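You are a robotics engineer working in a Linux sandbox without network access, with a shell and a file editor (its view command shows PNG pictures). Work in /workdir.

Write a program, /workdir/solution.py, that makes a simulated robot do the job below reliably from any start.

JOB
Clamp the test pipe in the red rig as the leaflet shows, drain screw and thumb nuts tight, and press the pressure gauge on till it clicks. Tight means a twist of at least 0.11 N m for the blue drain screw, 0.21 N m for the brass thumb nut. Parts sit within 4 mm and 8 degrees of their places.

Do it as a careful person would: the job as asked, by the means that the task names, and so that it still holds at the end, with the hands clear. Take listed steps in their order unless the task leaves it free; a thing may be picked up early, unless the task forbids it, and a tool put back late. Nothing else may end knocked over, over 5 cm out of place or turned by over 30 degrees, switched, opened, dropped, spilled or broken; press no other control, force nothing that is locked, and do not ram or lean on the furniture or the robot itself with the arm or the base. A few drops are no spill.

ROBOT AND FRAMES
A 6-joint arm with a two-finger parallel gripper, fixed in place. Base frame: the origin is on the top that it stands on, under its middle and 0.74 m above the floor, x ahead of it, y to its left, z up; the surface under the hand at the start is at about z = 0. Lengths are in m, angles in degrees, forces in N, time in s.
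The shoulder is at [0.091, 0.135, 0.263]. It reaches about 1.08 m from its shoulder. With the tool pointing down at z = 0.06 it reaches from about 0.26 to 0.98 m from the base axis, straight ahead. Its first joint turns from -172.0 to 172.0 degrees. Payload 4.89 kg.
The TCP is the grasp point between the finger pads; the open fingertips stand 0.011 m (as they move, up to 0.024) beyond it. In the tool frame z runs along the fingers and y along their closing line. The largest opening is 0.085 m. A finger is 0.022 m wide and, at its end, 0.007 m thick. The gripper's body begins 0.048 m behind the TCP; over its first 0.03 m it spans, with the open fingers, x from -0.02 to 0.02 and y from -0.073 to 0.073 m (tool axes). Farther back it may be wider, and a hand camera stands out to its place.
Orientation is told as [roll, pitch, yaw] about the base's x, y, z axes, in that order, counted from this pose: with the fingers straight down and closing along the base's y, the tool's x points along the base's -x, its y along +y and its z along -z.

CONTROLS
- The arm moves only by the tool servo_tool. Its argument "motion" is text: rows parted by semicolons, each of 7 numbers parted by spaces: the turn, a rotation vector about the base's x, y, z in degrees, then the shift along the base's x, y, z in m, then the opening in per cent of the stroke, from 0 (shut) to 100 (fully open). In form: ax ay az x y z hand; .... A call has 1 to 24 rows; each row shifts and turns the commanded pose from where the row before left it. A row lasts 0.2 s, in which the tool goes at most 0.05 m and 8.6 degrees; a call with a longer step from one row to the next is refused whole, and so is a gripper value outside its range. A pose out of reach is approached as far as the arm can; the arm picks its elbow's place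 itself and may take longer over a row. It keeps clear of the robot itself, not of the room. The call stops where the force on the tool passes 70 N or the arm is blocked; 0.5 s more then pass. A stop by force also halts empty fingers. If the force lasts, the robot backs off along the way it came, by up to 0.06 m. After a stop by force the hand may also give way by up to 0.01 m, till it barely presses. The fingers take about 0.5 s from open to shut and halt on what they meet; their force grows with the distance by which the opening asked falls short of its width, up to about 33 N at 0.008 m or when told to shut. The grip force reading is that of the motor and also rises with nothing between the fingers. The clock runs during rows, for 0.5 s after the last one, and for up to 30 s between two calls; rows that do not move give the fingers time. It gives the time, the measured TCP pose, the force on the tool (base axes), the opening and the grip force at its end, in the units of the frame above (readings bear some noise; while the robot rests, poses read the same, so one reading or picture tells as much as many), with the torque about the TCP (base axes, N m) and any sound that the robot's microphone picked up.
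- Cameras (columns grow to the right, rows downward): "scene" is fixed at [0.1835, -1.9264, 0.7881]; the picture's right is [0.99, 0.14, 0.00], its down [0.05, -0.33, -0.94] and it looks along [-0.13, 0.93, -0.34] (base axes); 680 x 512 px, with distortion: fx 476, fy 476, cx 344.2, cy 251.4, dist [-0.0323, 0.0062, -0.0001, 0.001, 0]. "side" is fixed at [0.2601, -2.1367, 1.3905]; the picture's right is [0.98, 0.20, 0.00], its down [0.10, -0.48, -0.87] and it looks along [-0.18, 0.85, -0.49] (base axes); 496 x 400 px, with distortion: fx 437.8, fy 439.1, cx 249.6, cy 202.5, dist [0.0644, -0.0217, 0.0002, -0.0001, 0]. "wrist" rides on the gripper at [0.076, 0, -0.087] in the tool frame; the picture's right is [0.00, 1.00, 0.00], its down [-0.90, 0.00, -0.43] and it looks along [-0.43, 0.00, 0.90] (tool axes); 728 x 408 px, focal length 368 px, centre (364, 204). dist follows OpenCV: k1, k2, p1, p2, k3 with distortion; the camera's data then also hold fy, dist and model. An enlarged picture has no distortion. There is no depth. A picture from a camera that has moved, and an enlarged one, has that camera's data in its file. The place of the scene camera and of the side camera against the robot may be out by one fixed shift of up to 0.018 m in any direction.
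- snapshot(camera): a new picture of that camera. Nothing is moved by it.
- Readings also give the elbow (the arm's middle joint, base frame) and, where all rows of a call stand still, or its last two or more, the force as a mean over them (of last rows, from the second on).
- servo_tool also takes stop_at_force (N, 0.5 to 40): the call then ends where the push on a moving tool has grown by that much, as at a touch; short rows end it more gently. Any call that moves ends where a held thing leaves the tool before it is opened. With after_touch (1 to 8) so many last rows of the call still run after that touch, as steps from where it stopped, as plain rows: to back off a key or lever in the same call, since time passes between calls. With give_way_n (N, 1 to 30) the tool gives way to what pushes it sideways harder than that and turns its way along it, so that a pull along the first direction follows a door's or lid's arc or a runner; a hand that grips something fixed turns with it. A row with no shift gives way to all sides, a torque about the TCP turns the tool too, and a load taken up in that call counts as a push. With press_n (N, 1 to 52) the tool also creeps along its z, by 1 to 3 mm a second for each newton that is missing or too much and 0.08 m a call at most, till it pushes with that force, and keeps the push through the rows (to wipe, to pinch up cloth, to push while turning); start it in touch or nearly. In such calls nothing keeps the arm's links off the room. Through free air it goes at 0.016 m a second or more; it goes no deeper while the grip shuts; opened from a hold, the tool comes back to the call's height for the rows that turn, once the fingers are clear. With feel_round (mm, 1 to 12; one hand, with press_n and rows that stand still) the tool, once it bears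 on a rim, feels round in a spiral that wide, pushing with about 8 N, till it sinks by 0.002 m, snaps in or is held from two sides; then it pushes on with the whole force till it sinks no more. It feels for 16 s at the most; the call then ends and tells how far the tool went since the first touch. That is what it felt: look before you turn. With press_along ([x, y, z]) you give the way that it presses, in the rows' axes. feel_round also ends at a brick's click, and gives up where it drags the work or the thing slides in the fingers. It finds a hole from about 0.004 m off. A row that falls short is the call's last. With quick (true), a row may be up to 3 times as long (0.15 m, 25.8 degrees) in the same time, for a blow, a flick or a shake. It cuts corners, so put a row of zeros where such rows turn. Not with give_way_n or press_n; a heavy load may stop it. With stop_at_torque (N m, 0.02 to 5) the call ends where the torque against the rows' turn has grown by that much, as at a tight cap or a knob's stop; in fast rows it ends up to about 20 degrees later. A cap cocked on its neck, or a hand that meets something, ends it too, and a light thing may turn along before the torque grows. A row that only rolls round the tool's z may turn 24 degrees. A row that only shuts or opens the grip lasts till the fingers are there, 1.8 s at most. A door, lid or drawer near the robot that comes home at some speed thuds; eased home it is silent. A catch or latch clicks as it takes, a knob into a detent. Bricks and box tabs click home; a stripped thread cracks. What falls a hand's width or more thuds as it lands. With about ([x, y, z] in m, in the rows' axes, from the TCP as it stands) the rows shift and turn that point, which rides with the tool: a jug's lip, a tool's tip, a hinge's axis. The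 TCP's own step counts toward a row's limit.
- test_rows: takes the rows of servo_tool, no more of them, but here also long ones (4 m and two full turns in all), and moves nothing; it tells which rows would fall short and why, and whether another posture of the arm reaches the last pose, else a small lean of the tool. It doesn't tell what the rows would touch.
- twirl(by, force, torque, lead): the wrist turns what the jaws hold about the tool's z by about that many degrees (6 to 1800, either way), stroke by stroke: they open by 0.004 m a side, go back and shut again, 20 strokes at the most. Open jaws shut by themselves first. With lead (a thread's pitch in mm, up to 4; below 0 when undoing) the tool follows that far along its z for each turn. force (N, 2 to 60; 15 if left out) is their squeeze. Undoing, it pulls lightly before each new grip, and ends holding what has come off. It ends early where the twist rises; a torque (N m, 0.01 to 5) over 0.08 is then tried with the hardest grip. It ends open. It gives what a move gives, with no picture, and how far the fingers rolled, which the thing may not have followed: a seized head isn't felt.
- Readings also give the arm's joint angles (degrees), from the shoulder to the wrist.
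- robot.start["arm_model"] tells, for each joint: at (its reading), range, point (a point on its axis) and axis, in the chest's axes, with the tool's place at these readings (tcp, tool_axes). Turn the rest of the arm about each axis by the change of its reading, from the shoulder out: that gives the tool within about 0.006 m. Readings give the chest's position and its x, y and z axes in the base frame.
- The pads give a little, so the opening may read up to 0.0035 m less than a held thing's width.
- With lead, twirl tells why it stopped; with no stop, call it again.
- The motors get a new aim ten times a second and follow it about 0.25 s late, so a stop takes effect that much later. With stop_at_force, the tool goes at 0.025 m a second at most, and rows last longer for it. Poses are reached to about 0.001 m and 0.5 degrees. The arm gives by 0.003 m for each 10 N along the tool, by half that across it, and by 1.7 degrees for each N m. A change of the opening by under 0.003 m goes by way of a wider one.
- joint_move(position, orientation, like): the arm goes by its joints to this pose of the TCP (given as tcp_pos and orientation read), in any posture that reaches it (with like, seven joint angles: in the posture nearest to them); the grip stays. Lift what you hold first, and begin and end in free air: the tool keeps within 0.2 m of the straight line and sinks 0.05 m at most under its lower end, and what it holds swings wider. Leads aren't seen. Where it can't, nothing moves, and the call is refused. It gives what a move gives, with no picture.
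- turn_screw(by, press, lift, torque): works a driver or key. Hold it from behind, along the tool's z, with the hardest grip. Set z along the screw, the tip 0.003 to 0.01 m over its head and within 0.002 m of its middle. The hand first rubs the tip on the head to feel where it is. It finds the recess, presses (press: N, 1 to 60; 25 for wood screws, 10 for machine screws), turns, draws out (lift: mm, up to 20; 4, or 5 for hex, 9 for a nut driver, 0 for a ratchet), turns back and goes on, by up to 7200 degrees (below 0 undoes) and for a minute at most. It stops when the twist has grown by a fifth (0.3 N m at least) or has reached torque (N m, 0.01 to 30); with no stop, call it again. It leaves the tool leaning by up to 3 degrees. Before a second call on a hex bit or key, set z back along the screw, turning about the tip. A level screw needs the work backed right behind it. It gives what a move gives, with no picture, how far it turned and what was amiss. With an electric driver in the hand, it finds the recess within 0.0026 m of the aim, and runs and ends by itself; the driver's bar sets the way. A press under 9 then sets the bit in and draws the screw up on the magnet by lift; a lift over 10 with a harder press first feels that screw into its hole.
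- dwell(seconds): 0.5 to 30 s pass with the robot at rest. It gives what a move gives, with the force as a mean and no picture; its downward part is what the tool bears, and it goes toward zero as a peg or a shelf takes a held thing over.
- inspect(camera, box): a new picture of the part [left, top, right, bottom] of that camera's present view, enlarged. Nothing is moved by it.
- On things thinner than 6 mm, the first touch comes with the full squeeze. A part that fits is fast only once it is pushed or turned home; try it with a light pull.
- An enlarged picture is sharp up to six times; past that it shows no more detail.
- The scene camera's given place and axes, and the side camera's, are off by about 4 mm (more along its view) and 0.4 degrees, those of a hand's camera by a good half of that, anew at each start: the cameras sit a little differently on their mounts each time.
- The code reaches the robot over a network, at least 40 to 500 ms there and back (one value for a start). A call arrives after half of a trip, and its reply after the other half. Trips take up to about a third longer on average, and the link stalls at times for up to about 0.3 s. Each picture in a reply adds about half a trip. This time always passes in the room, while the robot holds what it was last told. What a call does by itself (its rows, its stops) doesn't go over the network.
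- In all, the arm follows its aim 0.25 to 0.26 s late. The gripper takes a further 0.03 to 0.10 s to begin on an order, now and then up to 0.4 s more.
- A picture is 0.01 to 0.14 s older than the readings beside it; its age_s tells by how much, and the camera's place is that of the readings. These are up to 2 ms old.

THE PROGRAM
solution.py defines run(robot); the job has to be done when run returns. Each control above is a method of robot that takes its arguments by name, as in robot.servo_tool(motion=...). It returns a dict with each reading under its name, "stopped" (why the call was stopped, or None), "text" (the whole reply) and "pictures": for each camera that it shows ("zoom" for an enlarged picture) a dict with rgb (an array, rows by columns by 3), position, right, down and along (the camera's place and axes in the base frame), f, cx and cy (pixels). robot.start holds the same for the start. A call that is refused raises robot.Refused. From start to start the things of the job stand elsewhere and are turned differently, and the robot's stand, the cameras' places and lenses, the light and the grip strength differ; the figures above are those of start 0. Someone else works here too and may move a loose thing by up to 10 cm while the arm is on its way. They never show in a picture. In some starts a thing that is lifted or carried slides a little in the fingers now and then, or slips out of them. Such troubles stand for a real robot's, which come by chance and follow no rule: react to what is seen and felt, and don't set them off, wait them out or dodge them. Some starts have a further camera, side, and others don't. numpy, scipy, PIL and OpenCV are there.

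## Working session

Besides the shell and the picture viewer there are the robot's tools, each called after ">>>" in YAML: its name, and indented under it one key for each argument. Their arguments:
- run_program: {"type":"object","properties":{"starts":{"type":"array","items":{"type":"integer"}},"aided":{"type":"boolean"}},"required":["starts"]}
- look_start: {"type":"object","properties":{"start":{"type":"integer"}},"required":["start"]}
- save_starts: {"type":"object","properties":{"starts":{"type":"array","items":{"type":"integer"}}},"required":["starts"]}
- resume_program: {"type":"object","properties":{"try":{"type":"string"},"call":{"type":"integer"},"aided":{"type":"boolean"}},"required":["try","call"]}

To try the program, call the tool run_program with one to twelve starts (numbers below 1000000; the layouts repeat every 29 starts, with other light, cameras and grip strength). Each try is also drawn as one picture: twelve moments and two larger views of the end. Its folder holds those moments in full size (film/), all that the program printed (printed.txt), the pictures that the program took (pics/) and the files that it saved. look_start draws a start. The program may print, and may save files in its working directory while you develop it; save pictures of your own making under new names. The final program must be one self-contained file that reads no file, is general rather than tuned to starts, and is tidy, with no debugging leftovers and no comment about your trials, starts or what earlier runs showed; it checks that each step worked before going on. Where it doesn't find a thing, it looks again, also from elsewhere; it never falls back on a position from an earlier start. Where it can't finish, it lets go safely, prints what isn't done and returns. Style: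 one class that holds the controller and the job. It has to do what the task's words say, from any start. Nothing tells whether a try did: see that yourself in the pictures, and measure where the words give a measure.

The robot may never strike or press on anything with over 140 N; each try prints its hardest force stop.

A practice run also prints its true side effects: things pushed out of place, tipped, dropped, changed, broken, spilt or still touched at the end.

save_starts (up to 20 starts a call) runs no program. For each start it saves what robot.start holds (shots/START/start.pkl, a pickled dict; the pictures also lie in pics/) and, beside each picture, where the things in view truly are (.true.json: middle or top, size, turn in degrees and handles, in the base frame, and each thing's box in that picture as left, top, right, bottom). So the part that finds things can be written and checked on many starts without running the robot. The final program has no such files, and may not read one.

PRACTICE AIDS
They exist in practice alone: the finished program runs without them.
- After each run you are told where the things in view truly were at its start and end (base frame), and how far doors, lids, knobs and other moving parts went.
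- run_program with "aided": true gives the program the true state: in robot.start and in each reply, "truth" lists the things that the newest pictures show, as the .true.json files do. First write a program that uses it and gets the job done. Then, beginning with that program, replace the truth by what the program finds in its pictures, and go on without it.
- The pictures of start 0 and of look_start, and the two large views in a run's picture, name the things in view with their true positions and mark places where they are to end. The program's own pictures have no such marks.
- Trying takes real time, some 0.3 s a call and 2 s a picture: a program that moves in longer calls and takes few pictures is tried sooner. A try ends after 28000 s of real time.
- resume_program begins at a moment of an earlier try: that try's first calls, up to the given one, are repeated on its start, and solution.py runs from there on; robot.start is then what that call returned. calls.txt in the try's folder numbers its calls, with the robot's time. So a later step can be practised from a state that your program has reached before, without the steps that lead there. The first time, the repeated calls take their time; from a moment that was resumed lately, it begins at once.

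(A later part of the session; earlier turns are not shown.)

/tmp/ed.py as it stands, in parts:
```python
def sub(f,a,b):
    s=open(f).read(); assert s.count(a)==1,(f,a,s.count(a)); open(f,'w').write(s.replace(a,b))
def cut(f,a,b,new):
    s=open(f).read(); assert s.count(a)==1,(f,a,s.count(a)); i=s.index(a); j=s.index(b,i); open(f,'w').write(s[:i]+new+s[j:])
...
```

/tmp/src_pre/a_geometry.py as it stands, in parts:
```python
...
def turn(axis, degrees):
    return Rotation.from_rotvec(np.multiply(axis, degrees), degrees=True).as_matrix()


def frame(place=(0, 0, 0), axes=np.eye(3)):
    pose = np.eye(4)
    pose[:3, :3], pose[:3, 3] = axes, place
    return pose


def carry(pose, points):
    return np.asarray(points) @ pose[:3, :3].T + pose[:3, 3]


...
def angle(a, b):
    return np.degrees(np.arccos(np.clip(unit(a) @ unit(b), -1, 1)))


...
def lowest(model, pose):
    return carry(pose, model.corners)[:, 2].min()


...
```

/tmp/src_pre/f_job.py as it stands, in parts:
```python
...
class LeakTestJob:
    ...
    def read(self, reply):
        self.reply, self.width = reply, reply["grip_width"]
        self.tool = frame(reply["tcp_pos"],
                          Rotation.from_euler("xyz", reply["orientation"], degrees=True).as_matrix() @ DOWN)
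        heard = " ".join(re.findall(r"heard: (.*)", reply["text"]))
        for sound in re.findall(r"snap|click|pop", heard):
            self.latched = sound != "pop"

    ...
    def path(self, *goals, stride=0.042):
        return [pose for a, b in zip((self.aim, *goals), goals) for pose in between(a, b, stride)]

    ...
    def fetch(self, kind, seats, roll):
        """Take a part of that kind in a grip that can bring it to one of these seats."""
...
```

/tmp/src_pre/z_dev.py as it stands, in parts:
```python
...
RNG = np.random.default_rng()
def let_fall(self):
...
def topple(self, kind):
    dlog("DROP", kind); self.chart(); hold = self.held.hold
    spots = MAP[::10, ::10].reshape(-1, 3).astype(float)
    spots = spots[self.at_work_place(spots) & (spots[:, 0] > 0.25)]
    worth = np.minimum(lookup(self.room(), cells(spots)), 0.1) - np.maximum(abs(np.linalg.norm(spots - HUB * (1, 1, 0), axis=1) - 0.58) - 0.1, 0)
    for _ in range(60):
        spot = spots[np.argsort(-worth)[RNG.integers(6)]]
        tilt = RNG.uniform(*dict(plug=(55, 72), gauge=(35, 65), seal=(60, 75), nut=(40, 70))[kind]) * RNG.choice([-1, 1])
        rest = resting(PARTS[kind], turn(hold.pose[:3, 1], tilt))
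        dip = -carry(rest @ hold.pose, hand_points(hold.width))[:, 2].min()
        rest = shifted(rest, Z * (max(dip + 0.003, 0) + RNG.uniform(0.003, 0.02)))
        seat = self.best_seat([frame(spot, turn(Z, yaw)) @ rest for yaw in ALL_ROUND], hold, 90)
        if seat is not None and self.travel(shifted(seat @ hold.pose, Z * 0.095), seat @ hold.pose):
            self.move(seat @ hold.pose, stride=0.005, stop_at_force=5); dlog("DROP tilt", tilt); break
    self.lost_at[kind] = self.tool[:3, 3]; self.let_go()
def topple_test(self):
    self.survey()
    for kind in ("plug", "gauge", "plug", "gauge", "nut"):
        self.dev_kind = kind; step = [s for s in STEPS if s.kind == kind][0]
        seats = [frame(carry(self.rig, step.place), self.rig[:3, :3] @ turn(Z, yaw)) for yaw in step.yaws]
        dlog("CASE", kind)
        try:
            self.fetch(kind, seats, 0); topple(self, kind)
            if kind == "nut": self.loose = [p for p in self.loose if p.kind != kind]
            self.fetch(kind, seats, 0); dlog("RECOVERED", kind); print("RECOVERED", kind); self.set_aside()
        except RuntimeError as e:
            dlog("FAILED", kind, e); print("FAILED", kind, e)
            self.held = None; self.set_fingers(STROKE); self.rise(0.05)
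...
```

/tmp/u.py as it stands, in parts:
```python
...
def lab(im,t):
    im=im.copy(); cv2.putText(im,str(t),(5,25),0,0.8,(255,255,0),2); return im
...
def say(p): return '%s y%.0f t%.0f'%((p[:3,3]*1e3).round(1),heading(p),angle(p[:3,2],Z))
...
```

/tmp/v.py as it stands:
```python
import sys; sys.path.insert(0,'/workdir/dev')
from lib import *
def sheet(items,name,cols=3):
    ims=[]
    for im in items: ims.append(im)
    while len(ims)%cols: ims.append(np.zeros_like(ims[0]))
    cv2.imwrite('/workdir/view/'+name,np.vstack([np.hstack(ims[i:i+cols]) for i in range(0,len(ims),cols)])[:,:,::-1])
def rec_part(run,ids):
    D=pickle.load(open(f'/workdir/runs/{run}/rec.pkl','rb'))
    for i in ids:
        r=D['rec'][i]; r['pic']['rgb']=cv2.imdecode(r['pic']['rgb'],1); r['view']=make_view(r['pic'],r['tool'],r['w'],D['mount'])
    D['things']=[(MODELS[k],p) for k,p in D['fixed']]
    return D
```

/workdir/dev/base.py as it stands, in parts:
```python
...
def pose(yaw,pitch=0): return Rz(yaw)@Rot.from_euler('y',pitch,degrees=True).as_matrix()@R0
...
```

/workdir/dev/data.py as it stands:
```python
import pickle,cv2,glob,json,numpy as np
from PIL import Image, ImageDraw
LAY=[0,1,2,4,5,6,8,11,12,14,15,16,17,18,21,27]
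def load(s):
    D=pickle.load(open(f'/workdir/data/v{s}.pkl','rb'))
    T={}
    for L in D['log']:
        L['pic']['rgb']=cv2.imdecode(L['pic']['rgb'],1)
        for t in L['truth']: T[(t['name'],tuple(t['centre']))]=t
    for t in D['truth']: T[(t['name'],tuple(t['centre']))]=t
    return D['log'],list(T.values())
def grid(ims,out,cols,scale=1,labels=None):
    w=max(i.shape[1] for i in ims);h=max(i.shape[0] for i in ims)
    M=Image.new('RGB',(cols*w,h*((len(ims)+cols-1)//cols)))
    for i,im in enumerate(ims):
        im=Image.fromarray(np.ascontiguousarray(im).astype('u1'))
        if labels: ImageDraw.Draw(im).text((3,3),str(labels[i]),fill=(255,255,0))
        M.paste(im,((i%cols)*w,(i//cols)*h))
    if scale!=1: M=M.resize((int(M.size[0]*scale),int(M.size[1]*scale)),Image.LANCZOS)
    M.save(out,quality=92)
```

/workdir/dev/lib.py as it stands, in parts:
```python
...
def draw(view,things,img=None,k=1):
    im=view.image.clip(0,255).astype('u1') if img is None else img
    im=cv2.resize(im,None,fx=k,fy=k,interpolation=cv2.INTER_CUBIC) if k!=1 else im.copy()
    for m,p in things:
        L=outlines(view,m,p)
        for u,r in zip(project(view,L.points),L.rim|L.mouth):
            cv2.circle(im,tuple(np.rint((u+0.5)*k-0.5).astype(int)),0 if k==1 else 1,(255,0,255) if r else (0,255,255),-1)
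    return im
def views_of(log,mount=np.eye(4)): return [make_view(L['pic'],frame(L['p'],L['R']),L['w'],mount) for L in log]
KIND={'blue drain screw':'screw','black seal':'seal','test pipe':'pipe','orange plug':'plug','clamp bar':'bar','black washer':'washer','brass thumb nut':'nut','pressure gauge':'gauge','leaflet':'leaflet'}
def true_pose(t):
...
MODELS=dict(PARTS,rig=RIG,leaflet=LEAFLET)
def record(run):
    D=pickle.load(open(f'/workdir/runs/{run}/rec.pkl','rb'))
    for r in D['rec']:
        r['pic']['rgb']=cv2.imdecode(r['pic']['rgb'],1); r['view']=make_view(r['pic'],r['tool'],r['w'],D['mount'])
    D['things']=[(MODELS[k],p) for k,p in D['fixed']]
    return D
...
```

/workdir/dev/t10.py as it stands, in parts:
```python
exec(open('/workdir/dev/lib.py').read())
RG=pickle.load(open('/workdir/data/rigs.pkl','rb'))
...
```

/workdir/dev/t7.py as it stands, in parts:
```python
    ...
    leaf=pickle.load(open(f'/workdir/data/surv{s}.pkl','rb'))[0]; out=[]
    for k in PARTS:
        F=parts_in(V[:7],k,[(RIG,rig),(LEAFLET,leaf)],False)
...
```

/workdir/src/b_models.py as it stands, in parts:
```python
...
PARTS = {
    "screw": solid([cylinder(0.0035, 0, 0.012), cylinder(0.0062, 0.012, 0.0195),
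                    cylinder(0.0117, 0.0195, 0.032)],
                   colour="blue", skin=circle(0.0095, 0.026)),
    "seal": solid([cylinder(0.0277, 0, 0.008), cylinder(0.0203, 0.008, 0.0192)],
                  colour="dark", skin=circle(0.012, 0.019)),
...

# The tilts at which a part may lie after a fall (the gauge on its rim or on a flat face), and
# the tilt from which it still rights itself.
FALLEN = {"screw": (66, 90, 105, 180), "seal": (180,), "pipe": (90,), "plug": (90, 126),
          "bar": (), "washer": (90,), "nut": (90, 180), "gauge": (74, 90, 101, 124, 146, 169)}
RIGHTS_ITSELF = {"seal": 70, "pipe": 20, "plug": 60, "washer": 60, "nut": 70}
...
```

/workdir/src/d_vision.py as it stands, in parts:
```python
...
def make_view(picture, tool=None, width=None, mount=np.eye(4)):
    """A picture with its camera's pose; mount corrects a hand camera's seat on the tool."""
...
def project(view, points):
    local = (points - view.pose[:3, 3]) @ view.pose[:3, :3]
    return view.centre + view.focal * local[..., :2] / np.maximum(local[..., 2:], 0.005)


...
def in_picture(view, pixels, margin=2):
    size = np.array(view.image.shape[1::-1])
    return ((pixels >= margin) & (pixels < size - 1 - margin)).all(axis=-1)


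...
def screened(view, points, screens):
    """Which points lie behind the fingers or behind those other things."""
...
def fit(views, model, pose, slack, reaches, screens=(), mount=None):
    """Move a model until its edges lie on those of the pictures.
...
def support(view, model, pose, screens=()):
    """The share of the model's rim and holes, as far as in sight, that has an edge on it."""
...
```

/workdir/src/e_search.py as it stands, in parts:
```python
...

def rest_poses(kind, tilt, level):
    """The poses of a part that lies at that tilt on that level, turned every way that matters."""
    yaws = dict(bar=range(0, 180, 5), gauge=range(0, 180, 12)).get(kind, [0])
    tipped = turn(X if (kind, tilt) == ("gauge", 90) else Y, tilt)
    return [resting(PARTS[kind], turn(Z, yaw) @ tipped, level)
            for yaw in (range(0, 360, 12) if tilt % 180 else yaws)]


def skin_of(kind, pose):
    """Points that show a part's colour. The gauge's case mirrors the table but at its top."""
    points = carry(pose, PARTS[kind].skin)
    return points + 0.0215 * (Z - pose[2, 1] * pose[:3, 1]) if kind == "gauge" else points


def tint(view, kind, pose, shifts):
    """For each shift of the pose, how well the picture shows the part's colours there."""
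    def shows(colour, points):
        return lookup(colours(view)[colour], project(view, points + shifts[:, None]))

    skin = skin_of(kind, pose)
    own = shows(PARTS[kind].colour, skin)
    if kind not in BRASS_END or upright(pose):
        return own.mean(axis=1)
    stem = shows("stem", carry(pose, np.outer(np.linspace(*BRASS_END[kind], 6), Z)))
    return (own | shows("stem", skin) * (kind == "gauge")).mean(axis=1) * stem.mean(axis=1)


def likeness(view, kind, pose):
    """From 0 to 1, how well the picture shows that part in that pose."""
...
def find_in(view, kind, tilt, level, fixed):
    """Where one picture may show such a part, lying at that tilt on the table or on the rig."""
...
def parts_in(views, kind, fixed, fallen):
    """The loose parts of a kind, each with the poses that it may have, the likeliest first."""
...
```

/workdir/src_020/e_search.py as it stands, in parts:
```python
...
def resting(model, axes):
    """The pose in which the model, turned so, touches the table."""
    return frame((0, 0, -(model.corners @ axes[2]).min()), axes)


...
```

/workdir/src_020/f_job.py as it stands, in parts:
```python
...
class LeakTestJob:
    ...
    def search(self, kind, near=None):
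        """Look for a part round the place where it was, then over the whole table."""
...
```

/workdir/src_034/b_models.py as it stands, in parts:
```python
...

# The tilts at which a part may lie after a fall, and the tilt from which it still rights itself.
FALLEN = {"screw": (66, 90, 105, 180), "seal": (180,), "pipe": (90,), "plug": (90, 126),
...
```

View /workdir/view/s.png

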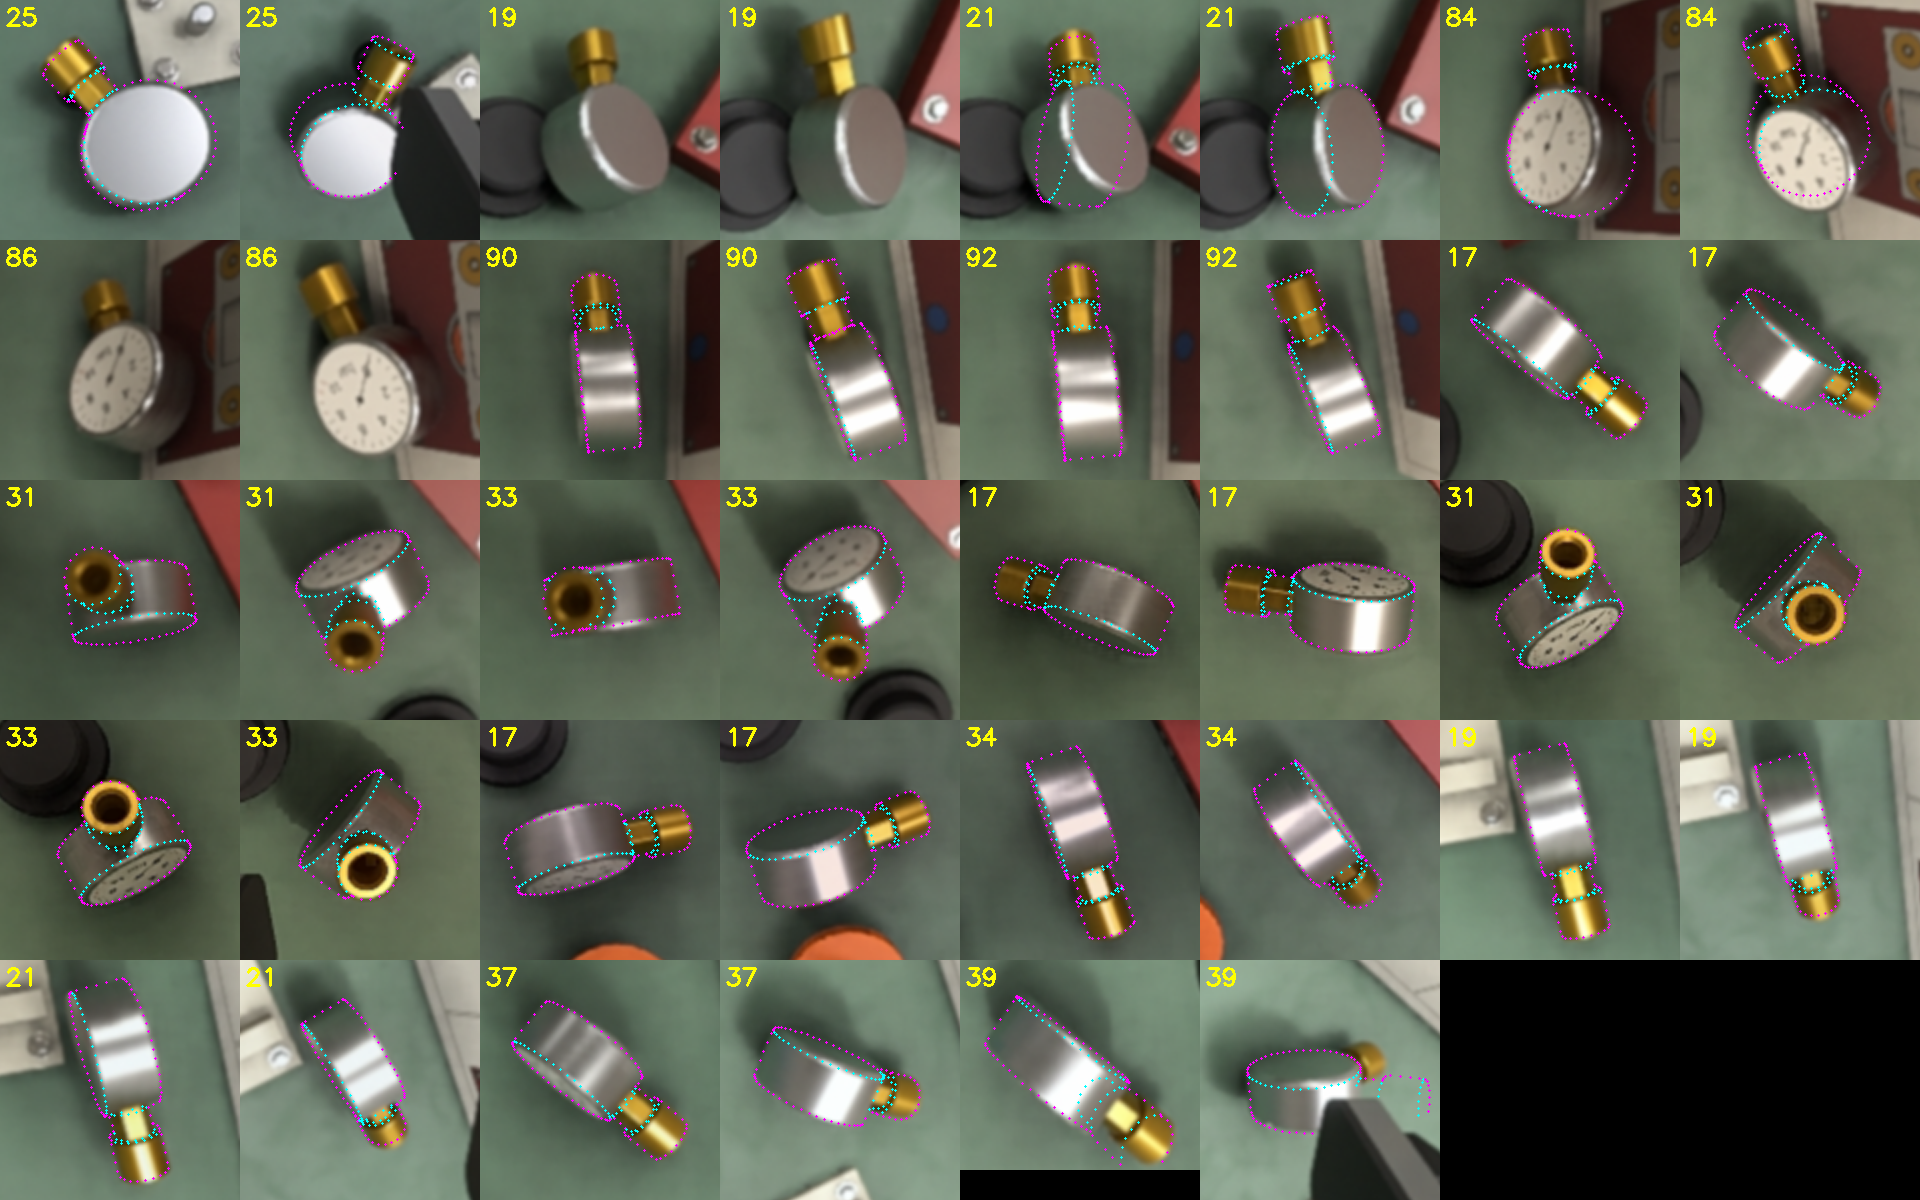

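```bash
cd /workdir; export OMP_NUM_THREADS=1 OPENBLAS_NUM_THREADS=1; python - <<'E'
exec(open('/tmp/ed.py').read())
M,V,S='/workdir/src/b_models.py','/workdir/src/d_vision.py','/workdir/src/e_search.py'
cut(S,'def rest_poses','def skin_of','''def rest_poses(kind, tilt, level):
    """The poses of a part that lies at that tilt on that level, turned every way that matters.
    The gauge may be on its rim, lie on a flat face or lean on something."""
    yaws = dict(bar=range(0, 180, 5), gauge=range(0, 180, 12)).get(kind, [0])
    rolls = {90: (90,), 80: (-40, 40)}.get(tilt, (0,)) if kind == "gauge" else (0,)
    return [resting(PARTS[kind], turn(Z, yaw) @ turn(Y, tilt) @ turn(Z, roll), level)
            for yaw in (range(0, 360, 12) if tilt % 180 else yaws) for roll in rolls]


''')
sub(M,'(74, 90, 101,','(74, 80, 90, 101,')
sub(M,'# The tilts at which a part may lie after a fall (the gauge on its rim or on a flat face), and\n# the tilt from which it still rights itself.','# The tilts at which a part may lie after a fall, and the tilt from which it still rights itself.')
E
python /tmp/g2.py | cut -c1-100; ls data
```

```text
021_start0 [35, 36] 90  | t90 d1 s0.36 [90, 80, 74]  (sup 0.51 st 1.00 tint 1.00 like 0.51)  (sup 0.
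021_start3 [25, 26] 94  | t90 d2 s0.34 [90, 80, 123]  (sup 0.42 st 1.00 tint 1.00 like 0.37)  (sup 0
021_start3 [29, 30] 90  | t90 d2 s0.36 [90, 80]  (sup 0.36 st 1.00 tint 1.00 like 0.35)  (sup 0.60 s
021_start3 [53, 54] 90  | t90 d2 s0.36 [90, 80, 0]  (sup 0.42 st 1.00 tint 1.00 like 0.40)  (sup 0.5
021_start7 [19, 20] 84  cpu6
021_start7 [21, 22] 84  | t74 d1 s0.25 [74, 72, 80, 92]  (sup 0.17 st 1.00 tint 1.00 like 0.15)  (su
021_start9 [12, 13] 90  | t90 d2 s0.46 [90] | t6 d30 s0.27 [6]  (sup 0.71 st 0.75 tint 0.75 like 0.4
022_start5 [38, 39] 90  | t90 d1 s0.42 [90, 80, 101]  (sup 0.66 st 1.00 tint 1.00 like 0.60)  (sup 0
023_start11 [64, 65] 90  | t90 d1 s0.43 [90]  (sup 0.65 st 1.00 tint 1.00 like 0.59)  (sup 0.55 st 1
023_start2 [135, 136] 90  | t90 d0 s0.48 [90, 74]  (sup 0.87 st 1.00 tint 1.00 like 0.71)  (sup 0.62
023_start21 [175, 176] 90  | t90 d1 s0.47 [90, 98]  (sup 0.61 st 1.00 tint 1.00 like 0.55)  (sup 0.7
023_start21 [177, 178] 90  | t90 d1 s0.38 [90, 80]  (sup 0.55 st 1.00 tint 1.00 like 0.54)  (sup 0.4
030_start14 [84, 85] 72  | t90 d2 s0.26 [90, 80, 0]  (sup 0.49 st 1.00 tint 1.00 like 0.41)  (sup 0.
030_start14 [86, 87] 72  cpu18
030_start14 [90, 91] 79  | t77 d2 s0.29 [77, 124, 146, 101]  (sup 0.59 st 1.00 tint 1.00 like 0.51) 
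030_start14 [92, 93] 79  | t74 d1 s0.40 [74, 146, 101, 124]  (sup 0.59 st 1.00 tint 1.00 like 0.57) 
035_start14 [17, 18] 73  | t72 d1 s0.38 [72, 103, 0, 74]  (sup 0.61 st 1.00 tint 1.00 like 0.59)  (s
035_start14 [31, 32] 169  | t169 d1 s0.49 [169]  (sup 0.45 st 0.50 tint 1.00 like 0.45)  (sup 0.83 s
035_start14 [33, 34] 169  | t169 d2 s0.55 [169]  (sup 0.66 st 0.50 tint 1.00 like 0.61)  (sup 0.81 s
035_start2 [17, 18] 73  | t74 d1 s0.63 [74, 101]  (sup 0.75 st 1.00 tint 1.00 like 0.74)  (sup 0.89 
035_start2 [31, 32] 169  | t169 d0 s0.61 [169]  (sup 0.88 st 0.75 tint 1.00 like 0.88)  (sup 0.71 st
035_start2 [33, 34] 169  | t169 d1 s0.60 [169]  (sup 0.81 st 0.62 tint 1.00 like 0.79)  (sup 0.77 st
035_start21 [17, 18] 73  | t74 d2 s0.49 [74, 101]  (sup 0.71 st 1.00 tint 1.00 like 0.71)  (sup 0.57
035_start21 [34, 35] 73  | t74 d0 s0.42 [74, 101, 0]  (sup 0.62 st 1.00 tint 1.00 like 0.62)  (sup 0
035_start7 [19, 20] 79  | t74 d1 s0.44 [74, 101, 124]  (sup 0.66 st 1.00 tint 1.00 like 0.59)  (sup 
035_start7 [21, 22] 79  | t74 d1 s0.39 [74, 100, 124]  (sup 0.62 st 1.00 tint 1.00 like 0.61)  (sup 
035_start7 [37, 38] 73  | t72 d0 s0.39 [72, 101, 123]  (sup 0.72 st 1.00 tint 1.00 like 0.71)  (sup 
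035_start7 [39, 40] 73  | t146 d5 s0.38 [146, 169, 74, 1]  (sup 0.63 st 1.00 tint 1.00 like 0.60)  (
hand.pkl
lying_gauge.pkl
rig3.pkl
rigs.pkl
surv0.pkl
surv1.pkl
surv11.pkl
surv12.pkl
surv14.pkl
surv15.pkl
surv16.pkl
surv17.pkl
surv18.pkl
surv2.pkl
surv21.pkl
surv27.pkl
surv4.pkl
surv5.pkl
surv6.pkl
surv8.pkl
v0.pkl
v1.pkl
v11.pkl
v12.pkl
v14.pkl
v15.pkl
v16.pkl
v17.pkl
v18.pkl
v2.pkl
v21.pkl
v27.pkl
v4.pkl
v5.pkl
v6.pkl
v8.pkl
```

View /workdir/view/s.png

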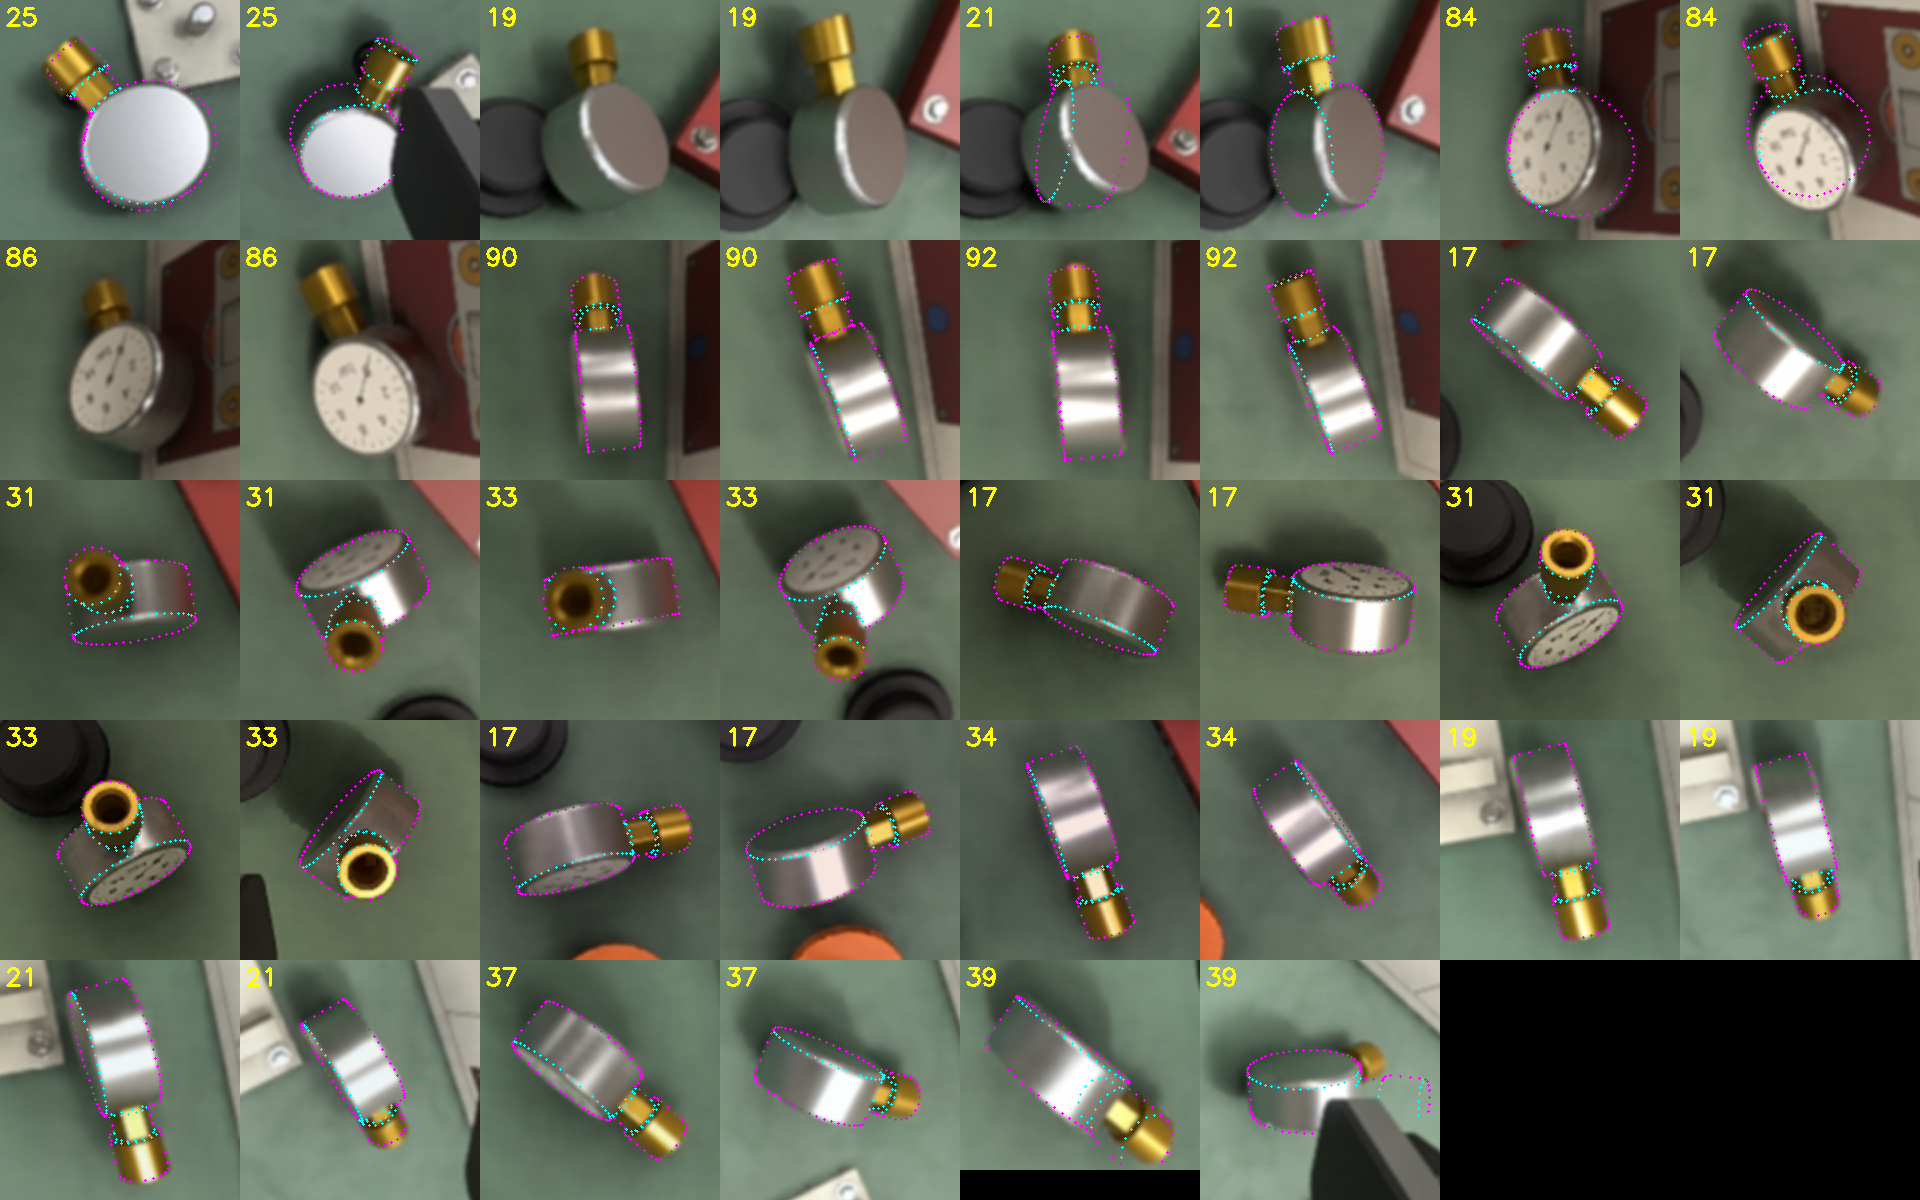

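```bash
cd /workdir; export OMP_NUM_THREADS=1 OPENBLAS_NUM_THREADS=1; cat > /tmp/g3.py <<'E'
exec(open('/tmp/u.py').read())
CASES=pickle.load(open('/tmp/gcases.pkl','rb')); ims=[]; G=PARTS['gauge']
for run,ids,T,vs,fixed in CASES:
    if (run,ids[0]) not in (('021_start7',19),('030_start14',84),('030_start14',86)): continue
    fx=[(MODELS[k],p) for k,p in fixed]; V=[make_view(*a) for a in vs]; c=np.array(T['centre']); R=[]
    P=parts_in(V,'gauge',fx,True)
    for yaw in range(0,360,15):
        for roll in (-60,-45,-30,-15,15,30,45,60):
            A=turn(Z,yaw)@turn(Y,T['tilt'])@turn(Z,roll); p=frame(c-A@(0.0385*Z),A)
            if min(tint(v,'gauge',p,np.zeros((1,3)))[0] for v in V)<0.3: continue
            q=fit(V,G,p,(0.003,0.003,0.003,8,8,8),(0.005,0.003,0.002,0.001,0.001)); R.append((sum(support(v,G,q) for v in V),q))
    s,q=max(R,key=lambda r:r[0]); print(run,s,say(q),'roll %.0f'%np.degrees(np.arcsin(q[2,1])),'low',lowest(G,q),[(round(likeness(v,'gauge',q),2),tint(v,'gauge',q,np.zeros((1,3)))) for v in V])
    for v in V:
        print('   ',[(say(f.pose),round(f.pose[2,1],2),round(f.score,2)) for f in find_in(v,'gauge',80,0,fx)])
        u=np.rint(project(v,c[None])[0]).astype(int); im=draw(v,[(G,q)],k=2)
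        im=cv2.copyMakeBorder(im,120,120,120,120,0); ims.append(lab(im[2*u[1]:2*u[1]+240,2*u[0]:2*u[0]+240],ids[0]))
sheet(ims,'s.png',6)
E
python /tmp/g3.py
```

```text
021_start7 1.4660493827160495 [ 245.7 -425.5   18. ] y-10 t86 roll 60 low 0.00037479410806332686 [(np.float64(0.51), array([0.75])), (np.float64(0.66), array([1.]))]
    [('[ 247.2 -428.1   17.1] y176 t80', np.float64(-0.63), np.float64(0.33))]
    [('[ 246.8 -426.5   17.1] y-175 t80', np.float64(-0.63), np.float64(0.26))]
030_start14 1.3288439955106621 [ 516.7 -222.6    8.4] y-101 t71 roll -39 low -0.001094758526230949 [(np.float64(0.43), array([0.75])), (np.float64(0.48), array([0.875]))]
    [('[ 511.8 -229.4   17.1] y55 t80', np.float64(0.63), np.float64(0.26))]
    [('[ 515.4 -217.2   17.1] y40 t80', np.float64(0.63), np.float64(0.29))]
030_start14 1.2623931623931623 [ 516.2 -222.7    8.6] y-102 t72 roll -42 low -0.0011689578434595886 [(np.float64(0.26), array([0.4167])), (np.float64(0.29), array([0.625]))]
    []
    [('[ 513.9 -221.8   17.1] y47 t80', np.float64(0.63), np.float64(0.35))]
```

View /workdir/view/s.png

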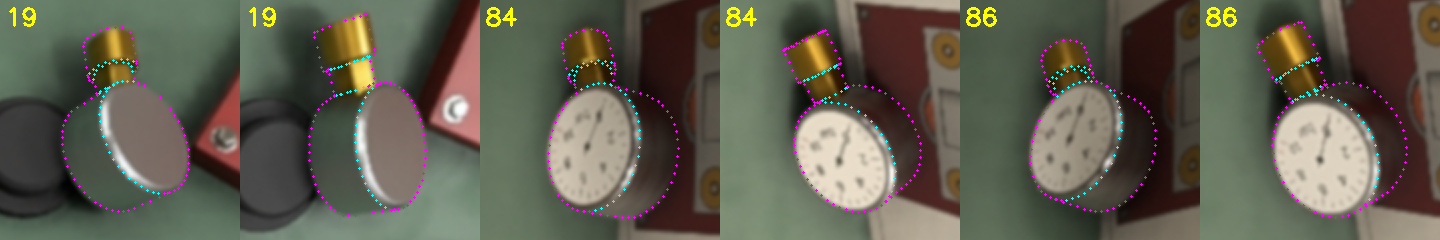

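```bash
cd /workdir; export OMP_NUM_THREADS=1 OPENBLAS_NUM_THREADS=1; python - <<'E'
exec(open('/tmp/ed.py').read())
M,V,S='/workdir/src/b_models.py','/workdir/src/d_vision.py','/workdir/src/e_search.py'
sub(S,'80: (-40, 40)}','80: (-58, -35, 35, 58)}')
cut(S,'def skin_of','def tint','''def skin_of(kind, pose):
    """Points that show a part's colour. The gauge's rim mirrors the table but at its top."""
    return carry(pose, PARTS[kind].skin) + 0.0215 * Z * (kind == "gauge" and abs(pose[2, 1]) < 0.35)


''')
E
python /tmp/g2.py | sed 's/(sup.*) //' | cut -c1-120
```

```text
021_start0 [35, 36] 90  | t90 d1 s0.36 [90, 80, 74]  cpu10
021_start3 [25, 26] 94  | t90 d2 s0.34 [90, 80, 123]  cpu10
021_start3 [29, 30] 90  | t90 d2 s0.36 [90, 80]  cpu7
021_start3 [53, 54] 90  | t90 d2 s0.36 [90, 80, 0]  cpu7
021_start7 [19, 20] 84  | t85 d0 s0.38 [85, 84, 74, 72]  cpu6
021_start7 [21, 22] 84  | t86 d0 s0.36 [86, 84, 74, 72]  cpu7
021_start9 [12, 13] 90  | t90 d2 s0.46 [90, 80] | t6 d30 s0.27 [6]  cpu5
022_start5 [38, 39] 90  | t90 d1 s0.42 [90, 80, 101]  cpu5
023_start11 [64, 65] 90  | t90 d1 s0.43 [90, 80]  cpu7
023_start2 [135, 136] 90  | t90 d0 s0.48 [90, 80, 74]  cpu6
023_start21 [175, 176] 90  | t90 d1 s0.47 [90, 98, 80]  cpu13
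023_start21 [177, 178] 90  | t90 d1 s0.38 [90, 80]  cpu8
030_start14 [84, 85] 72  | t80 d3 s0.30 [80, 90]  cpu15
030_start14 [86, 87] 72  | t80 d2 s0.26 [80, 74]  cpu14
030_start14 [90, 91] 79  | t77 d2 s0.29 [77, 124, 146, 101]  cpu16
030_start14 [92, 93] 79  | t74 d1 s0.40 [74, 146, 101, 124]  cpu14
035_start14 [17, 18] 73  | t72 d1 s0.38 [72, 103, 0, 74]  cpu7
035_start14 [31, 32] 169  | t169 d1 s0.49 [169]  cpu7
035_start14 [33, 34] 169  | t169 d2 s0.55 [169] | t80 d72 s0.31 [80]  cpu8
035_start2 [17, 18] 73  | t74 d1 s0.63 [74, 101]  cpu9
035_start2 [31, 32] 169  | t169 d0 s0.61 [169]  cpu8
035_start2 [33, 34] 169  | t169 d1 s0.60 [169]  cpu9
035_start21 [17, 18] 73  | t74 d2 s0.49 [74, 101]  cpu7
035_start21 [34, 35] 73  | t74 d0 s0.42 [74, 101, 0]  cpu9
035_start7 [19, 20] 79  | t74 d1 s0.44 [74, 101, 124]  cpu9
035_start7 [21, 22] 79  | t74 d1 s0.39 [74, 100, 80, 124]  cpu8
035_start7 [37, 38] 73  | t72 d0 s0.39 [72, 101, 123]  cpu10
035_start7 [39, 40] 73  | t146 d5 s0.38 [146, 169, 74, 1]  cpu9
```

```bash
cd /workdir; export OMP_NUM_THREADS=1 OPENBLAS_NUM_THREADS=1; cat > /tmp/s.py <<'E'
# fallen screw regression: old vs new
import sys
src=sys.argv[1]
s=open('/workdir/dev/lib.py').read().replace('/workdir/src/',src+'/'); exec(s)
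import os,re
if not os.path.exists('/tmp/scases.pkl'):
  CASES=[]; cnt={}
  for run in sorted(os.listdir('runs')):
    f=f'runs/{run}/rec.pkl'
    if not os.path.exists(f) or not os.path.exists(f'runs/{run}/log.txt') or int(run[:3])<20: continue
    L=open(f'runs/{run}/log.txt').read()
    if 'look_round screw' not in L: continue
    D=pickle.load(open(f,'rb')); cur=None
    for l in L.split('\n'):
        if re.match(r'\.*look_round screw',l): cur=[]
        m=re.search(r'#\d+ look (\d+)',l)
        if m and cur is not None: cur.append(int(m.group(1)))
        if '=> look_round' in l and cur is not None:
            T=[t for i in cur for t in (D['rec'][i]['truth'] or []) if t['name']=='blue drain screw']
            if len(cur)==2 and T and T[0]['tilt']>30:
                c=np.array(T[0]['centre']); vs=[]; key=(run,T[0]['tilt'])
                for i in cur:
                    r=D['rec'][i]; pic=dict(r['pic'],rgb=cv2.imdecode(r['pic']['rgb'],1)); v=make_view(pic,r['tool'],r['w'],D['mount']); vs.append((pic,r['tool'],r['w'],D['mount']))
                    if not in_picture(v,project(v,c[None]),40)[0] or screened(v,c[None],[])[0]: vs=None; break
                if vs and key not in cnt: cnt[key]=1; CASES.append((run,cur,T[0],vs,D['fixed'][:2]))
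            cur=None
  pickle.dump(CASES,open('/tmp/scases.pkl','wb'))
for run,ids,T,vs,fixed in pickle.load(open('/tmp/scases.pkl','rb')):
    fx=[(MODELS[k],p) for k,p in fixed]; V=[make_view(*a) for a in vs]
    P=parts_in(V,'screw',fx,True); c=np.array(T['centre'])
    print(run,T['tilt'],*['t%.0f d%.0f s%.2f'%(angle(p.pose[:3,2],Z),1e3*np.linalg.norm(carry(p.pose,0.0165*Z)[:2]-c[:2]),p.score) for p in P[:1]])
E
python /tmp/s.py /workdir/src_034 > /tmp/o1; python /tmp/s.py /workdir/src > /tmp/o2; paste /tmp/o1 /tmp/o2 | awk '{print $1,$2,$3,$4,$5," -> ",$8,$9,$10}'
```

```text
021_start0 180 t180 d1 s0.48  ->  t180 d1 s0.48
021_start0 90 t90 d0 s0.51  ->  t90 d0 s0.51
021_start10 180 t180 d1 s0.44  ->  t180 d1 s0.44
021_start10 90 t90 d1 s0.49  ->  t90 d1 s0.49
021_start13 65 t66 d2 s0.39  ->  t66 d2 s0.39
021_start3 90 t90 d1 s0.33  ->  t90 d1 s0.33
021_start7 180 t179 d1 s0.31  ->  t179 d1 s0.31
021_start7 90 t90 d1 s0.39  ->  t90 d1 s0.39
021_start7 65 t63 d1 s0.37  ->  t63 d1 s0.37
021_start9 92 t90 d2 s0.42  ->  t90 d2 s0.42
021_start9 65 t66 d1 s0.41  ->  t66 d1 s0.41
022_start17 90 t87 d1 s0.32  ->  t87 d1 s0.32
022_start17 65 t63 d1 s0.33  ->  t63 d1 s0.33
022_start18 180 t178 d1 s0.40  ->  t178 d1 s0.40
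022_start18 90 t90 d1 s0.35  ->  t90 d1 s0.35
023_start11 65 t66 d0 s0.46  ->  t66 d0 s0.46
023_start18 180 t180 d1 s0.39  ->  t180 d1 s0.39
023_start18 90 t90 d1 s0.41  ->  t90 d1 s0.41
023_start2 54 t53 d0 s0.38  ->  t53 d0 s0.38
023_start2 90 t90 d0 s0.44  ->  t90 d0 s0.45
023_start2 65 t66 d0 s0.32  ->  t66 d0 s0.32
023_start2 66 t66 d0 s0.35  ->  t66 d0 s0.35
023_start21 90 t90 d2 s0.50  ->  t90 d2 s0.50
023_start21 65 t66 d1 s0.36  ->  t66 d1 s0.36
023_start21 66 t66 d1 s0.42  ->  t66 d1 s0.42
023_start22 90 t90 d1 s0.61  ->  t90 d1 s0.61
023_start6 180 t180 d1 s0.62  ->  t180 d1 s0.62
023_start6 90 t90 d1 s0.52  ->  t90 d1 s0.52
024_start18 90 t90 d1 s0.41  ->  t90 d1 s0.41
024_start18 66 t66 d1 s0.42  ->  t66 d1 s0.42
026_start25 180 t180 d1 s0.47  ->  t180 d1 s0.47
026_start25 90 t90 d1 s0.58  ->  t90 d1 s0.58
026_start25 65 t66 d1 s0.42  ->  t64 d1 s0.41
030_start22 65 t66 d0 s0.44  ->  t66 d0 s0.44
031_start17 65 t66 d1 s0.50  ->  t66 d1 s0.50
031_start25 104 t105 d2 s0.32  ->  t105 d2 s0.32
```

```bash
cd /workdir/dev; export OMP_NUM_THREADS=1 OPENBLAS_NUM_THREADS=1; for src in src_034 src; do sed "s#/workdir/src/#/workdir/$src/#" lib.py > /tmp/lib.py; sed -e 's/for k in PARTS:/for k in ["gauge"]:/' t7.py > /tmp/t7.py; python /tmp/t7.py 0 1 2 4 5 6 8 11 12 14 15 16 17 18 21 27 | awk '{printf "%s ",$2}'; echo; done; rm /tmp/lib.py
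cd /workdir; python - <<'E'
s=open('src/z_dev.py').read()
import re
s=re.sub(r' or any\(np.allclose\(robot.start.*?\]\]\) else',' else',s)
s=s.replace('for kind in ("plug", "gauge", "plug", "gauge", "nut"):','for kind in ("gauge", "gauge", "seal", "gauge", "gauge"):')
s=s.replace('self.fetch(kind, seats, 0); topple(self, kind)\n','self.fetch(kind, seats, 0); topple(self, kind) if RNG.random() < 0.6 else let_fall(self)\n')
s=s.replace('gauge=(35, 65)','gauge=(45, 70)')
open('src/z_dev.py','w').write(s)
E
grep -n "MODE ==" src/z_dev.py; dev/build.sh
```

```text
gauge+80 gauge gauge+71 gauge+57 gauge gauge+58 gauge+58 gauge+69 gauge+72 gauge+59 gauge+67 gauge+52 gauge+47 gauge+69 gauge+66 gauge+81 
gauge+79 gauge gauge+70 gauge+55-27 gauge gauge+59 gauge+57 gauge+70 gauge+73 gauge+57 gauge+66 gauge+50 gauge+47 gauge+69 gauge+66 gauge+80 
68:    try: (LeakTestJob.run if MODE == "job" else globals()[MODE + "_test"])(job)
1748 solution.py
```

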